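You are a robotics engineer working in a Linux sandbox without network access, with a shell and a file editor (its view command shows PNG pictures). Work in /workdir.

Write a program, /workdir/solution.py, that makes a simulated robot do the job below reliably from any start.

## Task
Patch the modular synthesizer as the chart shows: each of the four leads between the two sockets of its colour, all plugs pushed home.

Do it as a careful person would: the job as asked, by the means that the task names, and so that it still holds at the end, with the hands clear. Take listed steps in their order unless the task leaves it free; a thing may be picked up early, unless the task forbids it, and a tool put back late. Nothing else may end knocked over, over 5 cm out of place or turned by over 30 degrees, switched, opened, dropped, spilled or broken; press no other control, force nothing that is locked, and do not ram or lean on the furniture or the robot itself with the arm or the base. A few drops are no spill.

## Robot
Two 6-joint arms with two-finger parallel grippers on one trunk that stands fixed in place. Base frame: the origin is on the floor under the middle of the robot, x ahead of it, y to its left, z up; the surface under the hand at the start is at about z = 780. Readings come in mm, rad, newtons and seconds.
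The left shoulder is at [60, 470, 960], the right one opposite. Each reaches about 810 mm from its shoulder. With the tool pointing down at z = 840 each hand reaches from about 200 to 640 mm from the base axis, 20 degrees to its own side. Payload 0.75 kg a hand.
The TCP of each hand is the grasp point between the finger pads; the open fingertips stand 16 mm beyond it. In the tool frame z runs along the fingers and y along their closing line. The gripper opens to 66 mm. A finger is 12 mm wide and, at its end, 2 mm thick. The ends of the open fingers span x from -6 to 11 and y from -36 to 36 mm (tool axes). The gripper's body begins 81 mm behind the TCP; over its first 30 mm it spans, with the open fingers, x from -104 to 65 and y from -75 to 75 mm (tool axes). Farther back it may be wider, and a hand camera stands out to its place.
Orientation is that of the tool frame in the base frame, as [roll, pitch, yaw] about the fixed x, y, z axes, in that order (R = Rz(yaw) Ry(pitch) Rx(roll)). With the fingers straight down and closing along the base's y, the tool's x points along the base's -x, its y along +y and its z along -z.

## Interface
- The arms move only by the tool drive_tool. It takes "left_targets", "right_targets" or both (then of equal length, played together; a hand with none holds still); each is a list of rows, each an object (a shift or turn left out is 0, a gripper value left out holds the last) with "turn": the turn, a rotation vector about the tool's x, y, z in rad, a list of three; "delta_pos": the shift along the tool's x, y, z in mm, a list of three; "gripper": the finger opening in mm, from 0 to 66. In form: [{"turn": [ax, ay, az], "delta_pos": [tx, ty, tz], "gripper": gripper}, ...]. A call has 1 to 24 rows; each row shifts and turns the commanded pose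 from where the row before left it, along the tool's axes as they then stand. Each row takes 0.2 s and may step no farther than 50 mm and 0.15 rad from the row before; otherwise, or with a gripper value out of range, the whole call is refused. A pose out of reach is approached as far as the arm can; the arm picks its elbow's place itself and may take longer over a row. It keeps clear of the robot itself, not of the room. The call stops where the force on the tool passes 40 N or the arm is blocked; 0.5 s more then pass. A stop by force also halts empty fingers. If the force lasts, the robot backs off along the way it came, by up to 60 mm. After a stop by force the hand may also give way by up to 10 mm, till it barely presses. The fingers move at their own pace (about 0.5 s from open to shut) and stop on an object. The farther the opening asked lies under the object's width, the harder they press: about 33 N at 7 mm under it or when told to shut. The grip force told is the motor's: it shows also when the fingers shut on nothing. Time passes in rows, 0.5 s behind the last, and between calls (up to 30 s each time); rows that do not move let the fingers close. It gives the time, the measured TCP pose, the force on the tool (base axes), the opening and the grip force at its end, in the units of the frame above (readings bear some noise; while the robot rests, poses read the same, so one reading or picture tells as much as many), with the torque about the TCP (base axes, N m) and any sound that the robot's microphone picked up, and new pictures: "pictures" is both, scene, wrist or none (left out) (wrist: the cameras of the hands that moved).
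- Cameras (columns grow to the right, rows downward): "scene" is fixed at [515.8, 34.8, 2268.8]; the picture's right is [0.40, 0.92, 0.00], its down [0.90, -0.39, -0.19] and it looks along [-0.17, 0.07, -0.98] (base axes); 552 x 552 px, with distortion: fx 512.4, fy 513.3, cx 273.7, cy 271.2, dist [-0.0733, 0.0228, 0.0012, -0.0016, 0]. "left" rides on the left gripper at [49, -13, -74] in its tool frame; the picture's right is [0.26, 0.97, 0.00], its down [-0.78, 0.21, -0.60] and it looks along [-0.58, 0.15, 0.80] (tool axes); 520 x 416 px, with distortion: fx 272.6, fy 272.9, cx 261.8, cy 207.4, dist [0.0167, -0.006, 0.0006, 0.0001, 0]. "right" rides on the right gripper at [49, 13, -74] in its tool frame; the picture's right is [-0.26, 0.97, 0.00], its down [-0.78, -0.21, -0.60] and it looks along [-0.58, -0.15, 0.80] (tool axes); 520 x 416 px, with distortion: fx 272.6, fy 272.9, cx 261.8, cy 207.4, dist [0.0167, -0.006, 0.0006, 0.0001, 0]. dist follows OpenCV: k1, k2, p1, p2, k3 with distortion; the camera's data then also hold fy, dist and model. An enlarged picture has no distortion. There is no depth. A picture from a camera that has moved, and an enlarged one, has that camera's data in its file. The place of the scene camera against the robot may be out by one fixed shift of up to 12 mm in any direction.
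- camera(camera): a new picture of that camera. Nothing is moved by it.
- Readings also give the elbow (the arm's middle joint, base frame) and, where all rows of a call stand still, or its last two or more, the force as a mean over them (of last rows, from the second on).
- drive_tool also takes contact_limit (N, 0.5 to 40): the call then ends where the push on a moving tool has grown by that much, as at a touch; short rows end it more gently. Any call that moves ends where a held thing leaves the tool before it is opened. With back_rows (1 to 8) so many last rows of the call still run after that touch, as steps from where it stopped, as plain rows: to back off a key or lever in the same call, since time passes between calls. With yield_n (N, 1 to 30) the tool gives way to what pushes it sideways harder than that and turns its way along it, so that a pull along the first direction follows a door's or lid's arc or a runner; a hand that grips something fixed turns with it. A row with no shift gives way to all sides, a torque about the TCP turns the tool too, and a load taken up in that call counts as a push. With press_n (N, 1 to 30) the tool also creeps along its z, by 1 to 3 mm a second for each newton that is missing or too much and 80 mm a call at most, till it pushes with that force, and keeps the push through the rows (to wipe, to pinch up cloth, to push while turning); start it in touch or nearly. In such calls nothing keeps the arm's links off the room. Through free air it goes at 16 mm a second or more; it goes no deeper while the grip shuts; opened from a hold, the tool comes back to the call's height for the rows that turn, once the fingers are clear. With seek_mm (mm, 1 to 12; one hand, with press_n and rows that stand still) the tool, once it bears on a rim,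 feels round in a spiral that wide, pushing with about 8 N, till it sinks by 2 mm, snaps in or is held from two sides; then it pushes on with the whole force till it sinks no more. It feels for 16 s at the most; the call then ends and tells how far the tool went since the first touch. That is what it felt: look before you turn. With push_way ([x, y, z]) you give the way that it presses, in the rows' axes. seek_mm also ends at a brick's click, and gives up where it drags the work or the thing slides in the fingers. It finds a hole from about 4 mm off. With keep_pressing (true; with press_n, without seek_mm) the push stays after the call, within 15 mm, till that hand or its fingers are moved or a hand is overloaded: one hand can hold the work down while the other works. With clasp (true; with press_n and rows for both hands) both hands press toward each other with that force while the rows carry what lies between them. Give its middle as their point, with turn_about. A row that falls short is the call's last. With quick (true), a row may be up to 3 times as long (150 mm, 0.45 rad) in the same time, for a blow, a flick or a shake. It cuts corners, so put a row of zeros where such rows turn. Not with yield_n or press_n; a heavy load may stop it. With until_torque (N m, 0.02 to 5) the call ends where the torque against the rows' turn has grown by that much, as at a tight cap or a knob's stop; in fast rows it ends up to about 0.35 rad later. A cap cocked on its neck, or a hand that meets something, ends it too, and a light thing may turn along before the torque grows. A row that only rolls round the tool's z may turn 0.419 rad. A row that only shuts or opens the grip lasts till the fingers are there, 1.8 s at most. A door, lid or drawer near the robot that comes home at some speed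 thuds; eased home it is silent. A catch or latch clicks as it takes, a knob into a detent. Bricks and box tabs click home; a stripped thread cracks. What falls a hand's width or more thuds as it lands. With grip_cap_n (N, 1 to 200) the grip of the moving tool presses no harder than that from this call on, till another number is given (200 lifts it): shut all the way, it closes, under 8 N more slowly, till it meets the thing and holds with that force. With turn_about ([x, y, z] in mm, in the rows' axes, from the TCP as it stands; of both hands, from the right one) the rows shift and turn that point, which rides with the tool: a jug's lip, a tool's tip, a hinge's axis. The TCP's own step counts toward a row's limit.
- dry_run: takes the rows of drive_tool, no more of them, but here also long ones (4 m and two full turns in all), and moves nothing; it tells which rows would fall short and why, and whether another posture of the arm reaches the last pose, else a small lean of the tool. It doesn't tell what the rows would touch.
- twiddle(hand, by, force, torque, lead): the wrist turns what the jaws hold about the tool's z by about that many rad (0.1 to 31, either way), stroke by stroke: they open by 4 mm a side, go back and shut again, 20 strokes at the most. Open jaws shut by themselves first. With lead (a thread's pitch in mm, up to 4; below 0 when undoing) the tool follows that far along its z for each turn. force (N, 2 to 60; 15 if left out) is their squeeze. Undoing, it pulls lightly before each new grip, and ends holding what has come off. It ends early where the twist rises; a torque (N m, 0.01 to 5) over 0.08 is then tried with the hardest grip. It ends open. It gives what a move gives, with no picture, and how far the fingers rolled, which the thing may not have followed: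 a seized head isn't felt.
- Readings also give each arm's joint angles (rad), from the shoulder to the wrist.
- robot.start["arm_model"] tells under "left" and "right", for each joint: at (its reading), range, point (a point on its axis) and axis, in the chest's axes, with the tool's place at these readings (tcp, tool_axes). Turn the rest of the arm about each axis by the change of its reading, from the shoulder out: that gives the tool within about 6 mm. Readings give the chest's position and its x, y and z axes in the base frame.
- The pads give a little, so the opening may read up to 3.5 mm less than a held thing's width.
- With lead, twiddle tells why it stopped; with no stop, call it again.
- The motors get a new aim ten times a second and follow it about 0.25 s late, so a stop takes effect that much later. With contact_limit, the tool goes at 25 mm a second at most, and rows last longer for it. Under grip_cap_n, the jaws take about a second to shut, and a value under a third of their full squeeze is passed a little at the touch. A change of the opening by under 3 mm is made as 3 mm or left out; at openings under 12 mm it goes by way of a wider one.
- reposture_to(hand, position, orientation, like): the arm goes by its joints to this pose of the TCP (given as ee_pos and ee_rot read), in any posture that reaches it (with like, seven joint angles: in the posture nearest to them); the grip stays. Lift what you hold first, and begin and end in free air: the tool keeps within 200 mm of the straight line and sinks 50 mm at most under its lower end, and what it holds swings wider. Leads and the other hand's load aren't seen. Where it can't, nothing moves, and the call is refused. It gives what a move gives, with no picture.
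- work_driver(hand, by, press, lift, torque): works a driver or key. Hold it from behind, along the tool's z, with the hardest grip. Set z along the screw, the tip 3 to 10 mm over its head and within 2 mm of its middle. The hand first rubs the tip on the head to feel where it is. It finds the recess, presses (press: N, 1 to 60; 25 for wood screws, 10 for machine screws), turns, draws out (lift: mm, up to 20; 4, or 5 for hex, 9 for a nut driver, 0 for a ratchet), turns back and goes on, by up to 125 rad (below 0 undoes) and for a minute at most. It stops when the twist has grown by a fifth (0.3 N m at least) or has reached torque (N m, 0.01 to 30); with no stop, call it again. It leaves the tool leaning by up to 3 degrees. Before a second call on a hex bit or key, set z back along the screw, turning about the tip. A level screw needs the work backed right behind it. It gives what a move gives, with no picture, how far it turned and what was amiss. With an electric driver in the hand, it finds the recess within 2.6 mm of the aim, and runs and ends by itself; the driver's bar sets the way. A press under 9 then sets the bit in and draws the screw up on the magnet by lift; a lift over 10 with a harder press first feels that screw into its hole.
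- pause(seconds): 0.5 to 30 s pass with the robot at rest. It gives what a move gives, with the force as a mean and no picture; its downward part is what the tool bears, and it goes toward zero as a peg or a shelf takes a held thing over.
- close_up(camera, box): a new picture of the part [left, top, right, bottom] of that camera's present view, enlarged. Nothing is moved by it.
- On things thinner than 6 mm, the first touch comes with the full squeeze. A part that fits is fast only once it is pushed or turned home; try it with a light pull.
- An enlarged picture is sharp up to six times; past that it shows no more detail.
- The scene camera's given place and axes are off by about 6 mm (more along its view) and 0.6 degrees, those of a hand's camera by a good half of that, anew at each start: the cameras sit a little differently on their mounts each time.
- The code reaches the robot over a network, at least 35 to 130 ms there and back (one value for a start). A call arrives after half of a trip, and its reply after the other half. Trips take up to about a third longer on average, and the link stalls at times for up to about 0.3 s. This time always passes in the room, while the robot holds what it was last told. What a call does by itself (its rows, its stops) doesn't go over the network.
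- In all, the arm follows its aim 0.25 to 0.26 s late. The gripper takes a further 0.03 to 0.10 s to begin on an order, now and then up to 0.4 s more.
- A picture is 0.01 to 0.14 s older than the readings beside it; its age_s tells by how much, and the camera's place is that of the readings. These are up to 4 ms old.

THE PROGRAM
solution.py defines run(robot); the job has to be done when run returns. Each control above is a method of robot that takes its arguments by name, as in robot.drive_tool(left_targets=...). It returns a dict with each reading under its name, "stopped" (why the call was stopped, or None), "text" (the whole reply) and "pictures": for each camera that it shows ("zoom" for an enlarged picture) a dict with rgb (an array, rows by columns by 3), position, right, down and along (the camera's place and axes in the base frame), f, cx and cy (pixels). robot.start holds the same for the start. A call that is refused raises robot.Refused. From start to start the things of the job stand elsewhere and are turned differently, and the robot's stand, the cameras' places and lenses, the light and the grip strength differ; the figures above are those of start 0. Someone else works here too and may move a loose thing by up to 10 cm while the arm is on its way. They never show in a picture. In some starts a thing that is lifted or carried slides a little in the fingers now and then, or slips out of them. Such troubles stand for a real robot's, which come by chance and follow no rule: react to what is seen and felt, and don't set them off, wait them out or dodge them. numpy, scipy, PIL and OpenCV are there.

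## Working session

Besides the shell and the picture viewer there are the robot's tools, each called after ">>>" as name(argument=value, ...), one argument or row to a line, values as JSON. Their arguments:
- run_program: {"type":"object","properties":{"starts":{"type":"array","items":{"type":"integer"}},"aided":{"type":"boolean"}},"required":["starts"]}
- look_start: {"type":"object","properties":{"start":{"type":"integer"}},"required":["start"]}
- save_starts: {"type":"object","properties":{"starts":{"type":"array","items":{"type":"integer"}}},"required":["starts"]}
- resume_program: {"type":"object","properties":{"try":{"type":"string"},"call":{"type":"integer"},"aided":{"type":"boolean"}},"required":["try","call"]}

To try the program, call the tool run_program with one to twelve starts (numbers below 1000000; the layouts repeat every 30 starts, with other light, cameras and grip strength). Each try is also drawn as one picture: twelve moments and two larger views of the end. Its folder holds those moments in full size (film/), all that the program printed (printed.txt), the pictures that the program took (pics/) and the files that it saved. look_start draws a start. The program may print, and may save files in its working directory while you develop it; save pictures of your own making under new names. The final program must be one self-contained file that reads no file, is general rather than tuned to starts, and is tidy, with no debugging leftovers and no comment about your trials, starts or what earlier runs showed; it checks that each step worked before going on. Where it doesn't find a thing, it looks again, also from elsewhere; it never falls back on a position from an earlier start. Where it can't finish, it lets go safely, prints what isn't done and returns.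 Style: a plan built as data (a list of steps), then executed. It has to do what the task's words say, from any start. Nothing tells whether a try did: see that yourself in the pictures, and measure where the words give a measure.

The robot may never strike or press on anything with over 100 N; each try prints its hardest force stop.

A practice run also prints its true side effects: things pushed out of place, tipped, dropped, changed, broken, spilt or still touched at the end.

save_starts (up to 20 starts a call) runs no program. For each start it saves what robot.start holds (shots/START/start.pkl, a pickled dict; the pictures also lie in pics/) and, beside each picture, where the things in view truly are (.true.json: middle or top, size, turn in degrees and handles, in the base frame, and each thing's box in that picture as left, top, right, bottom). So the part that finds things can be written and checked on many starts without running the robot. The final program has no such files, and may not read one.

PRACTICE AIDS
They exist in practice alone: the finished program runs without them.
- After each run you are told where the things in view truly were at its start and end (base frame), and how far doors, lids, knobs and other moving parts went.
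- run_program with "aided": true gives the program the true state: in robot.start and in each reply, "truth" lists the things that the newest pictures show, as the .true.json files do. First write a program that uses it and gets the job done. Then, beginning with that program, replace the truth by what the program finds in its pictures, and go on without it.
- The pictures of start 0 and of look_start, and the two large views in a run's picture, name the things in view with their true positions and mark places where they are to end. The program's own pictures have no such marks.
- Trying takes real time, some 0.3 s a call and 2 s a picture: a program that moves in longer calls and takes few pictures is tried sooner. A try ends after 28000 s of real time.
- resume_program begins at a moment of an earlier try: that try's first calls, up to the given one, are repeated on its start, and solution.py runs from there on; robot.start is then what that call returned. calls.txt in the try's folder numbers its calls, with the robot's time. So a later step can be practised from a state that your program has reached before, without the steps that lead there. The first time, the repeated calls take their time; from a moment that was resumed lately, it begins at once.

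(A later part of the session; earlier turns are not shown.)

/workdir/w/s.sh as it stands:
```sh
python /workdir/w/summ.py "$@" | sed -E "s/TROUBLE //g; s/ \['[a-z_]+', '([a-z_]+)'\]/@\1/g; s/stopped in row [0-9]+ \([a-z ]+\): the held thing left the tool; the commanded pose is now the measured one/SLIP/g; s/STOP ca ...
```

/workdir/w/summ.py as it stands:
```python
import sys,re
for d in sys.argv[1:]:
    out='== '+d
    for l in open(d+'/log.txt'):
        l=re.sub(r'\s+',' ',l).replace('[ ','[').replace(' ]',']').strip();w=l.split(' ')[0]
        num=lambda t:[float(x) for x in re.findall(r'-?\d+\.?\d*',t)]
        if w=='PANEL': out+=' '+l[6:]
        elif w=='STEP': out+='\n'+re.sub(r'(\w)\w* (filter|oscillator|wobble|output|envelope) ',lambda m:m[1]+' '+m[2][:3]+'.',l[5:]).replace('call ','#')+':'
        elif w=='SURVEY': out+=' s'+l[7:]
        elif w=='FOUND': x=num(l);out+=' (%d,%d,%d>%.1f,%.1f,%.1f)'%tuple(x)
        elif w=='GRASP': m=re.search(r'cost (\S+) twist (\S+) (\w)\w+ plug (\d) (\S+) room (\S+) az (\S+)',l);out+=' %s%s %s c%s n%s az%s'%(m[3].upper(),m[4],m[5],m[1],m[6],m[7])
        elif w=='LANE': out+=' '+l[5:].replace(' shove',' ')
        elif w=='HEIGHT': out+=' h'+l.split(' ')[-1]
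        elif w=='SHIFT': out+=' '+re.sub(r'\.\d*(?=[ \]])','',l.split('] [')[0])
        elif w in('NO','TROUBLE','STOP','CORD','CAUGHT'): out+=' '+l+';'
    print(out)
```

>>> run_program(
  starts=[12,13,17,18,19,39,44,35],
)

```text
start 12: the program ran to its end; ended at 1256 s after 764 calls; force stops 0; side effects: none; picture: runs/039_start12/film.png
truly, at the start (base frame, mm): red patch lead middle [381.0, 350.0, 783.0]; red patch plug middle [330.0, 265.0, 785.0], turned -178.0 degrees; red patch plug middle [371.0, 251.0, 785.0], turned 179.0 degrees; green patch lead middle [469.0, 335.0, 783.0]; green patch plug middle [471.0, 236.0, 785.0], turned -149.0 degrees; green patch plug middle [513.0, 247.0, 785.0], turned -155.0 degrees; yellow patch lead middle [386.0, -341.0, 783.0]; yellow patch plug middle [343.0, -252.0, 785.0], turned -177.0 degrees; yellow patch plug middle [386.0, -242.0, 785.0], turned -125.0 degrees; blue patch lead middle [448.0, -284.0, 783.0]; blue patch plug middle [463.0, -186.0, 785.0], turned 168.0 degrees; blue patch plug middle [504.0, -202.0, 785.0], turned 177.0 degrees; output knob middle [420.0, -99.0, 838.0], turned to -0.0 degrees (shut -135.0, open 135.0); envelope knob middle [424.0, -40.0, 838.0], turned to -0.0 degrees (shut -135.0, open 135.0); filter knob middle [427.0, 19.0, 838.0], turned to -0.0 degrees (shut -135.0, open 135.0); modular synthesizer middle [388.0, 21.0, 806.0], turned -94.0 degrees
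truly, at the end (base frame, mm): red patch lead middle [405.0, 71.0, 912.0]; red patch plug middle [350.0, 69.0, 842.0], turned 108.0 degrees; red patch plug middle [376.0, 36.0, 842.0], turned -159.0 degrees; green patch lead middle [384.0, 96.0, 931.0]; green patch plug middle [384.0, 154.0, 842.0], turned 158.0 degrees; green patch plug middle [347.0, 38.0, 842.0], turned -146.0 degrees; yellow patch lead middle [399.0, -34.0, 924.0]; yellow patch plug middle [369.0, -82.0, 842.0], turned 67.0 degrees; yellow patch plug middle [360.0, 8.0, 842.0], turned -12.0 degrees; blue patch lead middle [366.0, -80.0, 932.0]; blue patch plug middle [343.0, -49.0, 842.0], turned -15.0 degrees; wobble knob middle [435.0, 137.0, 838.0], turned to 0.0 degrees (shut -135.0, open 135.0); output knob middle [420.0, -99.0, 838.0], turned to 0.0 degrees (shut -135.0, open 135.0); oscillator knob middle [431.0, 78.0, 838.0], turned to 0.0 degrees (shut -135.0, open 135.0); envelope knob middle [424.0, -40.0, 838.0], turned to 0.0 degrees (shut -135.0, open 135.0); modular synthesizer middle [388.0, 21.0, 806.0], turned -94.0 degrees
truly, parts that move: output knob turns from -135 (shut) to 135 (open) degrees: -0 at the start, -0 to -0 on the way, 0 at the end; envelope knob turns from -135 (shut) to 135 (open) degrees: -0 at the start, -0 to -0 on the way, 0 at the end; filter knob turns from -135 (shut) to 135 (open) degrees: -0 at the start, -0 to -0 on the way, 0 at the end; wobble knob turns from -135 (shut) to 135 (open) degrees: -0 at the start, -0 to -0 on the way, 0 at the end; oscillator knob turns from -135 (shut) to 135 (open) degrees: -0 at the start, -0 to -0 on the way, 0 at the end; step one button slides from 0 (shut) to 3 (open) mm: -0 at the start, -0 to -0 on the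 way, -0 at the end; step two button slides from 0 (shut) to 3 (open) mm: -0 at the start, -0 to -0 on the way, -0 at the end; step three button slides from 0 (shut) to 3 (open) mm: -0 at the start, -0 to -0 on the way, -0 at the end
patch blue envelope out: stopped in row 6 (right hand): the held thing left the tool; the commanded pose is now the measured one
All four leads are patched, and all plugs were seen to be home.

start 13: the program ran to its end; ended at 1281 s after 748 calls; force stops 0; side effects: none; picture: runs/039_start13/film.png
truly, at the start (base frame, mm): red patch lead middle [488.0, 174.0, 783.0]; red patch plug middle [450.0, 82.0, 785.0], turned -169.0 degrees; red patch plug middle [493.0, 75.0, 785.0], turned -172.0 degrees; green patch lead middle [598.0, 203.0, 783.0]; green patch plug middle [564.0, 110.0, 785.0], turned -170.0 degrees; green patch plug middle [608.0, 104.0, 785.0], turned -176.0 degrees; yellow patch lead middle [476.0, -447.0, 783.0]; yellow patch plug middle [431.0, -358.0, 785.0], turned -158.0 degrees; yellow patch plug middle [474.0, -348.0, 785.0], turned -156.0 degrees; blue patch lead middle [565.0, -476.0, 783.0]; blue patch plug middle [524.0, -386.0, 785.0], turned -159.0 degrees; blue patch plug middle [567.0, -377.0, 785.0], turned -150.0 degrees; wobble knob middle [540.0, -17.0, 838.0], turned to -0.0 degrees (shut -135.0, open 135.0); oscillator knob middle [539.0, -76.0, 838.0], turned to -0.0 degrees (shut -135.0, open 135.0); output knob middle [537.0, -253.0, 838.0], turned to -0.0 degrees (shut -135.0, open 135.0); modular synthesizer middle [499.0, -135.0, 806.0], turned -91.0 degrees
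truly, at the end (base frame, mm): red patch lead middle [514.0, -91.0, 915.0]; red patch plug middle [459.0, -89.0, 842.0], turned 110.0 degrees; red patch plug middle [487.0, -120.0, 842.0], turned 143.0 degrees; green patch lead middle [489.0, -62.0, 932.0]; green patch plug middle [457.0, -120.0, 842.0], turned 156.0 degrees; yellow patch lead middle [514.0, -191.0, 924.0]; yellow patch plug middle [485.0, -238.0, 842.0], turned 55.0 degrees; yellow patch plug middle [471.0, -149.0, 842.0], turned -35.0 degrees; blue patch lead middle [505.0, -255.0, 878.0]; blue patch plug middle [457.0, -266.0, 842.0], turned 58.0 degrees; blue patch plug middle [458.0, -207.0, 842.0], turned -26.0 degrees
truly, parts that move: wobble knob turns from -135 (shut) to 135 (open) degrees: -0 at the start, -0 to -0 on the way, -0 at the end; oscillator knob turns from -135 (shut) to 135 (open) degrees: -0 at the start, -0 to -0 on the way, -0 at the end; output knob turns from -135 (shut) to 135 (open) degrees: -0 at the start, -0 to -0 on the way, -0 at the end; envelope knob turns from -135 (shut) to 135 (open) degrees: -0 at the start, -0 to -0 on the way, -0 at the end; filter knob turns from -135 (shut) to 135 (open) degrees: -0 at the start, -0 to -0 on the way, -0 at the end; step four button slides from 0 (shut) to 3 (open) mm: -0 at the start, -0 to -0 on the way, -0 at the end; step three button slides from 0 (shut) to 3 (open) mm: -0 at the start, -0 to -0 on the way, -0 at the end; spare channel fader slides from 0 (shut) to 72 (open) mm: 0 at the start, 0 to 0 on the way, 0 at the end
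All four leads are patched, and all plugs were seen to be home.

start 17: the program ran to its end; ended at 1195 s after 737 calls; force stops 0; side effects: none; picture: runs/039_start17/film.png
truly, at the start (base frame, mm): red patch lead middle [459.0, 311.0, 783.0]; red patch plug middle [420.0, 221.0, 785.0], turned -168.0 degrees; red patch plug middle [464.0, 212.0, 785.0], turned 175.0 degrees; green patch lead middle [524.0, 325.0, 783.0]; green patch plug middle [513.0, 226.0, 785.0], turned -64.0 degrees; green patch plug middle [556.0, 231.0, 785.0], turned -155.0 degrees; yellow patch lead middle [486.0, -342.0, 783.0]; yellow patch plug middle [434.0, -258.0, 785.0], turned -153.0 degrees; yellow patch plug middle [476.0, -244.0, 785.0], turned -151.0 degrees; blue patch lead middle [638.0, -338.0, 783.0]; blue patch plug middle [566.0, -271.0, 785.0], turned -136.0 degrees; blue patch plug middle [602.0, -246.0, 785.0], turned -127.0 degrees; wobble knob middle [550.0, 97.0, 838.0], turned to -0.0 degrees (shut -135.0, open 135.0); output knob middle [561.0, -139.0, 838.0], turned to -0.0 degrees (shut -135.0, open 135.0); oscillator knob middle [553.0, 38.0, 838.0], turned to -0.0 degrees (shut -135.0, open 135.0); envelope knob middle [558.0, -80.0, 838.0], turned to -0.0 degrees (shut -135.0, open 135.0)
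truly, at the end (base frame, mm): red patch lead middle [526.0, 20.0, 919.0]; green patch lead middle [522.0, 44.0, 920.0]; yellow patch lead middle [528.0, -81.0, 928.0]; yellow patch plug middle [508.0, -128.0, 842.0], turned 64.0 degrees; yellow patch plug middle [489.0, -39.0, 842.0], turned -10.0 degrees; blue patch lead middle [465.0, -149.0, 924.0]; blue patch plug middle [479.0, -98.0, 842.0], turned 1.0 degrees; blue patch plug middle [482.0, -157.0, 842.0], turned 110.0 degrees
truly, parts that move: wobble knob turns from -135 (shut) to 135 (open) degrees: -0 at the start, -0 to -0 on the way, 0 at the end; output knob turns from -135 (shut) to 135 (open) degrees: -0 at the start, -0 to -0 on the way, 0 at the end; oscillator knob turns from -135 (shut) to 135 (open) degrees: -0 at the start, -0 to -0 on the way, 0 at the end; envelope knob turns from -135 (shut) to 135 (open) degrees: -0 at the start, -0 to -0 on the way, 0 at the end; filter knob turns from -135 (shut) to 135 (open) degrees: -0 at the start, -0 to -0 on the way, 0 at the end; step four button slides from 0 (shut) to 3 (open) mm: -0 at the start, -0 to -0 on the way, -0 at the end; step five button slides from 0 (shut) to 3 (open) mm: -0 at the start, -0 to -0 on the way, -0 at the end; drums channel fader slides from 0 (shut) to 72 (open) mm: 0 at the start, 0 to 0 on the way, 0 at the end
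All four leads are patched, and all plugs were seen to be home.

start 18: the program ran to its end; ended at 1279 s after 749 calls; force stops 0; side effects: none; picture: runs/039_start18/film.png
truly, at the start (base frame, mm): red patch lead middle [444.0, 319.0, 785.0]; red patch plug middle [383.0, 242.0, 785.0], turned 153.0 degrees; red patch plug middle [417.0, 223.0, 786.0], turned -117.0 degrees; green patch lead middle [464.0, 315.0, 783.0]; green patch plug middle [471.0, 218.0, 785.0], turned 25.0 degrees; green patch plug middle [517.0, 229.0, 785.0], turned 21.0 degrees; yellow patch lead middle [435.0, -398.0, 783.0]; yellow patch plug middle [401.0, -305.0, 785.0], turned 158.0 degrees; yellow patch plug middle [445.0, -300.0, 785.0], turned -166.0 degrees; blue patch lead middle [519.0, -336.0, 783.0]; blue patch plug middle [491.0, -241.0, 785.0], turned -167.0 degrees; blue patch plug middle [535.0, -239.0, 785.0], turned -157.0 degrees; output knob middle [446.0, -147.0, 838.0], turned to -0.0 degrees (shut -135.0, open 135.0); wobble knob middle [473.0, 88.0, 838.0], turned to -0.0 degrees (shut -135.0, open 135.0); envelope knob middle [452.0, -88.0, 838.0], turned to -0.0 degrees (shut -135.0, open 135.0); oscillator knob middle [466.0, 29.0, 838.0], turned to -0.0 degrees (shut -135.0, open 135.0)
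truly, at the end (base frame, mm): red patch lead middle [445.0, 26.0, 889.0]; green patch lead middle [390.0, 65.0, 924.0]; green patch plug middle [423.0, 108.0, 842.0], turned 153.0 degrees; green patch plug middle [379.0, -6.0, 842.0], turned 146.0 degrees; yellow patch lead middle [432.0, -81.0, 921.0]; yellow patch plug middle [396.0, -127.0, 842.0], turned 66.0 degrees; yellow patch plug middle [391.0, -37.0, 842.0], turned -24.0 degrees; blue patch lead middle [368.0, -129.0, 936.0]; blue patch plug middle [365.0, -151.0, 842.0], turned -94.0 degrees; blue patch plug middle [371.0, -93.0, 842.0], turned -42.0 degrees; output knob middle [446.0, -147.0, 838.0], turned to 0.0 degrees (shut -135.0, open 135.0)
truly, parts that move: output knob turns from -135 (shut) to 135 (open) degrees: -0 at the start, -0 to -0 on the way, 0 at the end; wobble knob turns from -135 (shut) to 135 (open) degrees: -0 at the start, -0 to -0 on the way, 0 at the end; envelope knob turns from -135 (shut) to 135 (open) degrees: -0 at the start, -0 to -0 on the way, 0 at the end; oscillator knob turns from -135 (shut) to 135 (open) degrees: -0 at the start, -0 to -0 on the way, 0 at the end; filter knob turns from -135 (shut) to 135 (open) degrees: -0 at the start, -0 to -0 on the way, 0 at the end; step one button slides from 0 (shut) to 3 (open) mm: -0 at the start, -0 to -0 on the way, -0 at the end; cable test button slides from 0 (shut) to 3 (open) mm: -0 at the start, -0 to -0 on the way, -0 at the end; step two button slides from 0 (shut) to 3 (open) mm: -0 at the start, -0 to -0 on the way, -0 at the end
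All four leads are patched, and all plugs were seen to be home.

start 19: the program ran to its end; ended at 1350 s after 733 calls; force stops 0; side effects: none; picture: runs/039_start19/film.png
truly, at the start (base frame, mm): red patch lead middle [447.0, 285.0, 784.0]; red patch plug middle [380.0, 210.0, 786.0], turned -120.0 degrees; red patch plug middle [421.0, 191.0, 786.0], turned -119.0 degrees; green patch lead middle [443.0, 272.0, 784.0]; green patch plug middle [489.0, 178.0, 785.0], turned -152.0 degrees; green patch plug middle [521.0, 219.0, 786.0], turned -80.0 degrees; yellow patch lead middle [369.0, -270.0, 783.0]; yellow patch plug middle [345.0, -174.0, 785.0], turned -170.0 degrees; yellow patch plug middle [389.0, -173.0, 785.0], turned -168.0 degrees; blue patch lead middle [548.0, -376.0, 783.0]; blue patch plug middle [511.0, -284.0, 785.0], turned -161.0 degrees; blue patch plug middle [555.0, -277.0, 785.0], turned -152.0 degrees; wobble knob middle [542.0, 77.0, 838.0], turned to -0.0 degrees (shut -135.0, open 135.0); oscillator knob middle [538.0, 18.0, 838.0], turned to -0.0 degrees (shut -135.0, open 135.0); modular synthesizer middle [494.0, -39.0, 806.0], turned -93.0 degrees; filter knob middle [534.0, -41.0, 838.0], turned to -0.0 degrees (shut -135.0, open 135.0)
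truly, at the end (base frame, mm): red patch lead middle [514.0, 10.0, 911.0]; green patch lead middle [484.0, 36.0, 933.0]; green patch plug middle [453.0, -22.0, 842.0], turned 179.0 degrees; yellow patch lead middle [482.0, -106.0, 934.0]; yellow patch plug middle [476.0, -142.0, 842.0], turned 10.0 degrees; yellow patch plug middle [467.0, -52.0, 842.0], turned -54.0 degrees; blue patch lead middle [462.0, -147.0, 935.0]; blue patch plug middle [447.0, -168.0, 842.0], turned -48.0 degrees; blue patch plug middle [450.0, -109.0, 842.0], turned -26.0 degrees
truly, parts that move: wobble knob turns from -135 (shut) to 135 (open) degrees: -0 at the start, -0 to -0 on the way, 0 at the end; oscillator knob turns from -135 (shut) to 135 (open) degrees: -0 at the start, -0 to -0 on the way, 0 at the end; filter knob turns from -135 (shut) to 135 (open) degrees: -0 at the start, -0 to -0 on the way, 0 at the end; output knob turns from -135 (shut) to 135 (open) degrees: -0 at the start, -0 to -0 on the way, 0 at the end; envelope knob turns from -135 (shut) to 135 (open) degrees: -0 at the start, -0 to -0 on the way, 0 at the end; step five button slides from 0 (shut) to 3 (open) mm: -0 at the start, -0 to -0 on the way, -0 at the end; step four button slides from 0 (shut) to 3 (open) mm: -0 at the start, -0 to -0 on the way, -0 at the end; mic channel fader slides from 0 (shut) to 72 (open) mm: 0 at the start, 0 to 0 on the way, 0 at the end
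patch yellow filter out: the plug sits badly in the fingers
All four leads are patched, and all plugs were seen to be home.

start 39: the program ran to its end; ended at 1302 s after 774 calls; force stops 0; side effects: none; picture: runs/039_start39/film.png
truly, at the start (base frame, mm): red patch lead middle [358.0, 276.0, 784.0]; red patch plug middle [304.0, 191.0, 785.0], turned 156.0 degrees; red patch plug middle [346.0, 179.0, 785.0], turned 162.0 degrees; green patch lead middle [419.0, 281.0, 784.0]; green patch plug middle [404.0, 188.0, 785.0], turned 10.0 degrees; green patch plug middle [448.0, 183.0, 785.0], turned 8.0 degrees; yellow patch lead middle [333.0, -371.0, 783.0]; yellow patch plug middle [298.0, -278.0, 785.0], turned -164.0 degrees; yellow patch plug middle [342.0, -272.0, 785.0], turned -161.0 degrees; blue patch lead middle [419.0, -371.0, 783.0]; blue patch plug middle [387.0, -278.0, 785.0], turned -164.0 degrees; blue patch plug middle [431.0, -273.0, 785.0], turned -155.0 degrees; wobble knob middle [371.0, 86.0, 838.0], turned to -0.0 degrees (shut -135.0, open 135.0); output knob middle [372.0, -150.0, 838.0], turned to -0.0 degrees (shut -135.0, open 135.0); oscillator knob middle [371.0, 27.0, 838.0], turned to -0.0 degrees (shut -135.0, open 135.0); envelope knob middle [372.0, -91.0, 838.0], turned to -0.0 degrees (shut -135.0, open 135.0)
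truly, at the end (base frame, mm): red patch lead middle [353.0, 9.0, 906.0]; red patch plug middle [291.0, 12.0, 842.0], turned 116.0 degrees; red patch plug middle [319.0, -19.0, 842.0], turned 144.0 degrees; green patch lead middle [333.0, 44.0, 926.0]; green patch plug middle [319.0, 99.0, 842.0], turned -147.0 degrees; green patch plug middle [289.0, -18.0, 842.0], turned 112.0 degrees; yellow patch lead middle [348.0, -92.0, 923.0]; yellow patch plug middle [305.0, -48.0, 842.0], turned -46.0 degrees; blue patch lead middle [330.0, -119.0, 915.0]; blue patch plug middle [292.0, -165.0, 842.0], turned 120.0 degrees; blue patch plug middle [292.0, -106.0, 842.0], turned 84.0 degrees; output knob middle [372.0, -150.0, 838.0], turned to 0.0 degrees (shut -135.0, open 135.0); envelope knob middle [372.0, -91.0, 838.0], turned to 0.0 degrees (shut -135.0, open 135.0); wobble knob middle [371.0, 86.0, 838.0], turned to 0.0 degrees (shut -135.0, open 135.0); modular synthesizer middle [332.0, -32.0, 806.0], turned -90.0 degrees; filter knob middle [372.0, -32.0, 838.0], turned to 0.0 degrees (shut -135.0, open 135.0)
truly, parts that move: wobble knob turns from -135 (shut) to 135 (open) degrees: -0 at the start, -0 to -0 on the way, 0 at the end; output knob turns from -135 (shut) to 135 (open) degrees: -0 at the start, -0 to -0 on the way, 0 at the end; oscillator knob turns from -135 (shut) to 135 (open) degrees: -0 at the start, -0 to -0 on the way, 0 at the end; envelope knob turns from -135 (shut) to 135 (open) degrees: -0 at the start, -0 to -0 on the way, 0 at the end; filter knob turns from -135 (shut) to 135 (open) degrees: -0 at the start, -0 to -0 on the way, 0 at the end; spare channel fader slides from 0 (shut) to 72 (open) mm: 0 at the start, 0 to 0 on the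 way, 0 at the end; guitar channel fader slides from 0 (shut) to 72 (open) mm: 0 at the start, 0 to 0 on the way, 0 at the end; master fader slides from 0 (shut) to 72 (open) mm: 0 at the start, 0 to 0 on the way, 0 at the end
All four leads are patched, and all plugs were seen to be home.

start 44: the program crashed; ended at 2606 s after 1350 calls; force stops 0; side effects: none; picture: runs/039_start44/film.png
truly, at the start (base frame, mm): red patch lead middle [269.0, 359.0, 783.0]; red patch plug middle [258.0, 260.0, 785.0], turned -153.0 degrees; red patch plug middle [301.0, 265.0, 785.0], turned -156.0 degrees; green patch lead middle [458.0, 319.0, 783.0]; green patch plug middle [397.0, 241.0, 785.0], turned 160.0 degrees; green patch plug middle [437.0, 222.0, 785.0], turned 169.0 degrees; yellow patch lead middle [245.0, -225.0, 783.0]; yellow patch plug middle [235.0, -127.0, 785.0], turned -179.0 degrees; yellow patch plug middle [279.0, -132.0, 785.0], turned -176.0 degrees; blue patch lead middle [378.0, -307.0, 783.0]; blue patch plug middle [378.0, -208.0, 785.0], turned 177.0 degrees; blue patch plug middle [421.0, -218.0, 785.0], turned -174.0 degrees; output knob middle [419.0, -111.0, 838.0], turned to -0.0 degrees (shut -135.0, open 135.0); wobble knob middle [428.0, 125.0, 838.0], turned to -0.0 degrees (shut -135.0, open 135.0); oscillator knob middle [426.0, 66.0, 838.0], turned to -0.0 degrees (shut -135.0, open 135.0); envelope knob middle [421.0, -52.0, 838.0], turned to -0.0 degrees (shut -135.0, open 135.0)
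truly, at the end (base frame, mm): red patch lead middle [269.0, 359.0, 783.0]; red patch plug middle [258.0, 260.0, 785.0], turned -153.0 degrees; red patch plug middle [301.0, 265.0, 785.0], turned -156.0 degrees; green patch lead middle [386.0, 79.0, 927.0]; green patch plug middle [377.0, 141.0, 842.0], turned 128.0 degrees; green patch plug middle [342.0, 24.0, 842.0], turned -151.0 degrees; yellow patch lead middle [387.0, -50.0, 930.0]; yellow patch plug middle [368.0, -95.0, 842.0], turned 52.0 degrees; yellow patch plug middle [356.0, -5.0, 842.0], turned 36.0 degrees; blue patch lead middle [350.0, -102.0, 936.0]; blue patch plug middle [339.0, -122.0, 842.0], turned -59.0 degrees; blue patch plug middle [341.0, -63.0, 842.0], turned -35.0 degrees; step one button middle [525.0, 299.0, 825.0], slid to -0.0 (shut 0.0, open 3.0); step two button middle [525.0, 265.0, 825.0], slid to -0.0 (shut 0.0, open 3.0); step three button middle [525.0, 231.0, 825.0], slid to -0.0 (shut 0.0, open 3.0); wobble knob middle [428.0, 125.0, 838.0], turned to -0.0 degrees (shut -135.0, open 135.0)
truly, parts that move: output knob turns from -135 (shut) to 135 (open) degrees: -0 at the start, -0 to -0 on the way, -0 at the end; wobble knob turns from -135 (shut) to 135 (open) degrees: -0 at the start, -0 to -0 on the way, -0 at the end; oscillator knob turns from -135 (shut) to 135 (open) degrees: -0 at the start, -0 to -0 on the way, -0 at the end; envelope knob turns from -135 (shut) to 135 (open) degrees: -0 at the start, -0 to -0 on the way, -0 at the end; filter knob turns from -135 (shut) to 135 (open) degrees: -0 at the start, -0 to -0 on the way, -0 at the end; step seven button slides from 0 (shut) to 3 (open) mm: -0 at the start, -0 to -0 on the way, -0 at the end; step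 eight button slides from 0 (shut) to 3 (open) mm: -0 at the start, -0 to -0 on the way, -0 at the end; step four button slides from 0 (shut) to 3 (open) mm: -0 at the start, -0 to -0 on the way, -0 at the end
r out: no red plug is to be seen
patch red filter in: no red plug is to be seen
patch red filter in: no red plug is to be seen
patch red filter in: no red plug is to be seen
patch red filter in: no red plug is to be seen
patch red oscillator out: no red plug is to be seen
patch red oscillator out: no red plug is to be seen
patch red oscillator out: no red plug is to be seen
Traceback (most recent call last):
  File "/workdir/w/lib.py", line 2125, in run
    _run(Counting(robot))
    ~~~~^^^^^^^^^^^^^^^^^
  File "/workdir/w/lib.py", line 2003, in run
    carry_out(job, plan + [("inspect",)])
    ~~~~~~~~~^^^^^^^^^^^^^^^^^^^^^^^^^^^^
  File "/workdir/w/lib.py", line 1987, in carry_out
    done = attempt(job, step)
  File "/workdir/w/lib.py", line 1975, in attempt
    getattr(job, step[0])(*step[1:])
    ~~~~~~~~~~~~~~~~~~~~~^^^^^^^^^^^
  File "/workdir/w/lib.py", line 1927, in patch
    self.plug_in(colour, socket)
    ~~~~~~~~~~~~^^^^^^^^^^^^^^^^
  File "/workdir/w/lib.py", line 2050, in g
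    r=f(*a,**k)
  File "/workdir/w/lib.py", line 1884, in plug_in
    handles = self.find_plugs(colour, 2 if anchor is None else 1, thorough=anchor is None or whim == 2)
  File "/workdir/w/lib.py", line 1571, in find_plugs
    for overview, spot in itertools.islice(self.overviews(colour), None if thorough else 2):
                          ~~~~~~~~~~~~~~~~^^^^^^^^^^^^^^^^^^^^^^^^^^^^^^^^^^^^^^^^^^^^^^^^^
  File "/workdir/w/lib.py", line 1550, in overviews
    for _, view in self.close_views(spot + 50 * UP, 3, 480):
                   ~~~~~~~~~~~~~~~~^^^^^^^^^^^^^^^^^^^^^^^^
  File "/workdir/w/lib.py", line 1521, in close_views
    yield hand, self.look(hand, target, width)
                ~~~~~~~~~^^^^^^^^^^^^^^^^^^^^^
  File "/workdir/w/lib.py", line 1412, in look
    view = hand.look(target, width)
  File "/workdir/w/lib.py", line 459, in look
    view = self.camera.take(target, width)
  File "/workdir/w/lib.py", line 352, in take
    return View(self.robot.close_up(camera=self.name, box=box)["pictures"]["zoom"])
                ~~~~~~~~~~~~~~~~~~~^^^^^^^^^^^^^^^^^^^^^^^^^^^
  File "/workdir/w/lib.py", line 2115, in g
    if STATE['calls']>1350: raise RuntimeError('call cap')
                            ^^^^^^^^^^^^^^^^^^^^^^^^^^^^^^
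RuntimeError: call cap

start 35: the program ran to its end; ended at 1199 s after 680 calls; force stops 0; side effects: none; picture: runs/039_start35/film.png
truly, at the start (base frame, mm): red patch lead middle [467.0, 266.0, 783.0]; red patch plug middle [452.0, 168.0, 785.0], turned -167.0 degrees; red patch plug middle [496.0, 171.0, 785.0], turned -132.0 degrees; green patch lead middle [567.0, 249.0, 783.0]; green patch plug middle [573.0, 150.0, 785.0], turned -148.0 degrees; green patch plug middle [615.0, 163.0, 785.0], turned -154.0 degrees; yellow patch lead middle [483.0, -425.0, 783.0]; yellow patch plug middle [449.0, -333.0, 785.0], turned -164.0 degrees; yellow patch plug middle [492.0, -327.0, 785.0], turned -162.0 degrees; blue patch lead middle [557.0, -390.0, 783.0]; blue patch plug middle [557.0, -291.0, 785.0], turned 177.0 degrees; blue patch plug middle [600.0, -301.0, 785.0], turned -174.0 degrees; wobble knob middle [548.0, 47.0, 838.0], turned to -0.0 degrees (shut -135.0, open 135.0); oscillator knob middle [559.0, -11.0, 838.0], turned to -0.0 degrees (shut -135.0, open 135.0); modular synthesizer middle [530.0, -76.0, 806.0], turned -79.0 degrees; filter knob middle [569.0, -69.0, 838.0], turned to -0.0 degrees (shut -135.0, open 135.0)
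truly, at the end (base frame, mm): red patch lead middle [539.0, -31.0, 912.0]; green patch lead middle [507.0, -7.0, 932.0]; green patch plug middle [494.0, 52.0, 842.0], turned 156.0 degrees; green patch plug middle [486.0, -70.0, 842.0], turned 159.0 degrees; yellow patch lead middle [549.0, -133.0, 929.0]; yellow patch plug middle [537.0, -180.0, 842.0], turned 81.0 degrees; yellow patch plug middle [506.0, -96.0, 842.0], turned -21.0 degrees; blue patch lead middle [504.0, -189.0, 936.0]; blue patch plug middle [515.0, -213.0, 842.0], turned -98.0 degrees; blue patch plug middle [504.0, -155.0, 842.0], turned -25.0 degrees
truly, parts that move: wobble knob turns from -135 (shut) to 135 (open) degrees: -0 at the start, -0 to -0 on the way, 0 at the end; oscillator knob turns from -135 (shut) to 135 (open) degrees: -0 at the start, -0 to -0 on the way, 0 at the end; filter knob turns from -135 (shut) to 135 (open) degrees: -0 at the start, -0 to -0 on the way, 0 at the end; output knob turns from -135 (shut) to 135 (open) degrees: -0 at the start, -0 to -0 on the way, 0 at the end; envelope knob turns from -135 (shut) to 135 (open) degrees: -0 at the start, -0 to -0 on the way, 0 at the end; step four button slides from 0 (shut) to 3 (open) mm: -0 at the start, -0 to -0 on the way, -0 at the end; step three button slides from 0 (shut) to 3 (open) mm: -0 at the start, -0 to -0 on the way, -0 at the end; mic channel fader slides from 0 (shut) to 72 (open) mm: 0 at the start, 0 to 0 on the way, 0 at the end
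All four leads are patched, and all plugs were seen to be home.
```

```bash
cd /workdir; ls; ls src; wc -l src/*.py; ls runs | tail -20; ls runs/039_start44 | head -50; ls runs/039_start44/fits | head
```

```text
pics
runs
shots
solution.py
src
start0
w
a_geom.py
b_panel.py
c_hand.py
d_plug.py
e_room.py
f_plan.py
g_job.py
   191 src/a_geom.py
   130 src/b_panel.py
   272 src/c_hand.py
   237 src/d_plug.py
   141 src/e_room.py
   418 src/f_plan.py
   616 src/g_job.py
  2005 total
034_start8
035_start8
036_start8
037_start8
038_start12
038_start13
038_start15
038_start16
038_start17
038_start18
038_start19
038_start8
039_start12
039_start13
039_start17
039_start18
039_start19
039_start35
039_start39
039_start44
calls.txt
film
film.png
fits
job0043.pkl
job0093.pkl
job0158.pkl
job0225.pkl
job0275.pkl
job0312.pkl
job0361.pkl
job0410.pkl
job0459.pkl
job0516.pkl
job0565.pkl
job0614.pkl
job0685.pkl
job0798.pkl
job0902.pkl
job1009.pkl
job1058.pkl
job1108.pkl
job1158.pkl
job1195.pkl
job1244.pkl
job1281.pkl
job1330.pkl
log.txt
pics
printed.txt
s01.png
s02.png
s03.png
s04.png
s05.png
s06.png
s07.png
s08.png
s09.png
s10.png
s11.png
s12.png
s13.png
s14.png
s15.png
s16.png
s17.png
s18.png
s19.png
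s20.png
001.png
002.png
003.png
004.png
005.png
006.png
007.png
008.png
009.png
010.png
```

```bash
cd /workdir; sh w/s.sh runs/039_start44 | cut -c1-300 | head -80
```

```text
== runs/039_start44 s1 [383. 16. 830.] -3 r0 g27 y-120 b25
y fil.out #43: s2 (147,-98,-45>-1.0,0.1,0.0) (143,-142,-45>-1.0,0.1,0.0) R0 B38 c7.7 n4.5 az-24 SH c3 b0 R B60 to [220 0 -42. s3 (177,-118,-44>-1.0,-0.2,0.0) (209,-7,-44>-0.9,0.3,0.0) R1 B52 c7.4 n0.0 az36 SH c1 b0 R B90 to [250 -0 -42. EMPTY@check_grip;
y fil.out #93: s4 (209,-7,-44>-0.9,0.3,0.0) (178,-118,-44>-1.0,-0.2,0.0) R0 B52 c6.4 n0.0 az36 [0 0 34] h127 v-27 0.0+0.0 h0.5
y out.in #158: s5 (171,-73,-31>0.1,-0.7,-0.7) R0 A52 c0.8 n0.0 az96 [0 0 34] h127 v-53 0.0+0.0 h0.3
r fil.in #225: s6 no red plug is to be seen@plug_in;
r fil.in #275: s7 no red plug is to be seen@plug_in;
r fil.in #312: s8 no red plug is to be seen@plug_in;
r fil.in #361: s9 no red plug is to be seen@plug_in;
r osc.out #410: s10 no red plug is to be seen@plug_in;
r osc.out #459: s11 no red plug is to be seen@plug_in;
r osc.out #516: s12 no red plug is to be seen@plug_in;
r osc.out #565: s13 no red plug is to be seen@plug_in;
b env.out #614: s14 (227,45,-43>-1.0,0.2,0.0) (217,10,-44>-1.0,0.3,0.0) R0 A52 c1.3 n0.0 az-36 [-30 -47 57] h150 v-86 0.0+0.0 h0.2
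b out.level #685: s15 NG CORD 350.0 [175. -5. -43.]; SH c2 b74 R B75 to [220 -31 27.6 s16 (252,0,-41>0.8,0.6,-0.3) R0 B60 c2.8 n0.7 az120 [0 0 34] h127 v-40 0.0+0.0 h0.4
g fil.sweep #798: s17 (-217,46,-44>0.9,-0.4,-0.0) (-234,5,-45>0.9,-0.4,0.0) L0 A60 c7.0 n0.0 az-0 SH c3 b0 L B90 to [-220 40 -42. s18 (-234,4,-45>1.0,-0.2,0.0) (-219,41,-45>1.0,-0.2,0.0) L1 A60 c5.0 n0.0 az24 [0 0 34] h127 v-42 0.0+0.0 h0.5
g wob.sine #902: s19 (-189,-20,-29>-0.6,-0.3,-0.8) L0 A45 c0.4 n0.0 az-96 [0 0 34] h127 v-12 0.0+0.0 h0.5
inspect #971: s20 h0.3 h0.5 h0.4 hinf h0.5 h0.4 h0.4
r fil.in #1009: s21 no red plug is to be seen@plug_in;
r fil.in #1058: s22 no red plug is to be seen@plug_in;
r fil.in #1108: s23 no red plug is to be seen@plug_in;
r fil.in #1158: s24 no red plug is to be seen@plug_in;
r osc.out #1195: s25 no red plug is to be seen@plug_in;
r osc.out #1244: s26 no red plug is to be seen@plug_in;
r osc.out #1281: s27 no red plug is to be seen@plug_in;
r osc.out #1330: s28
```

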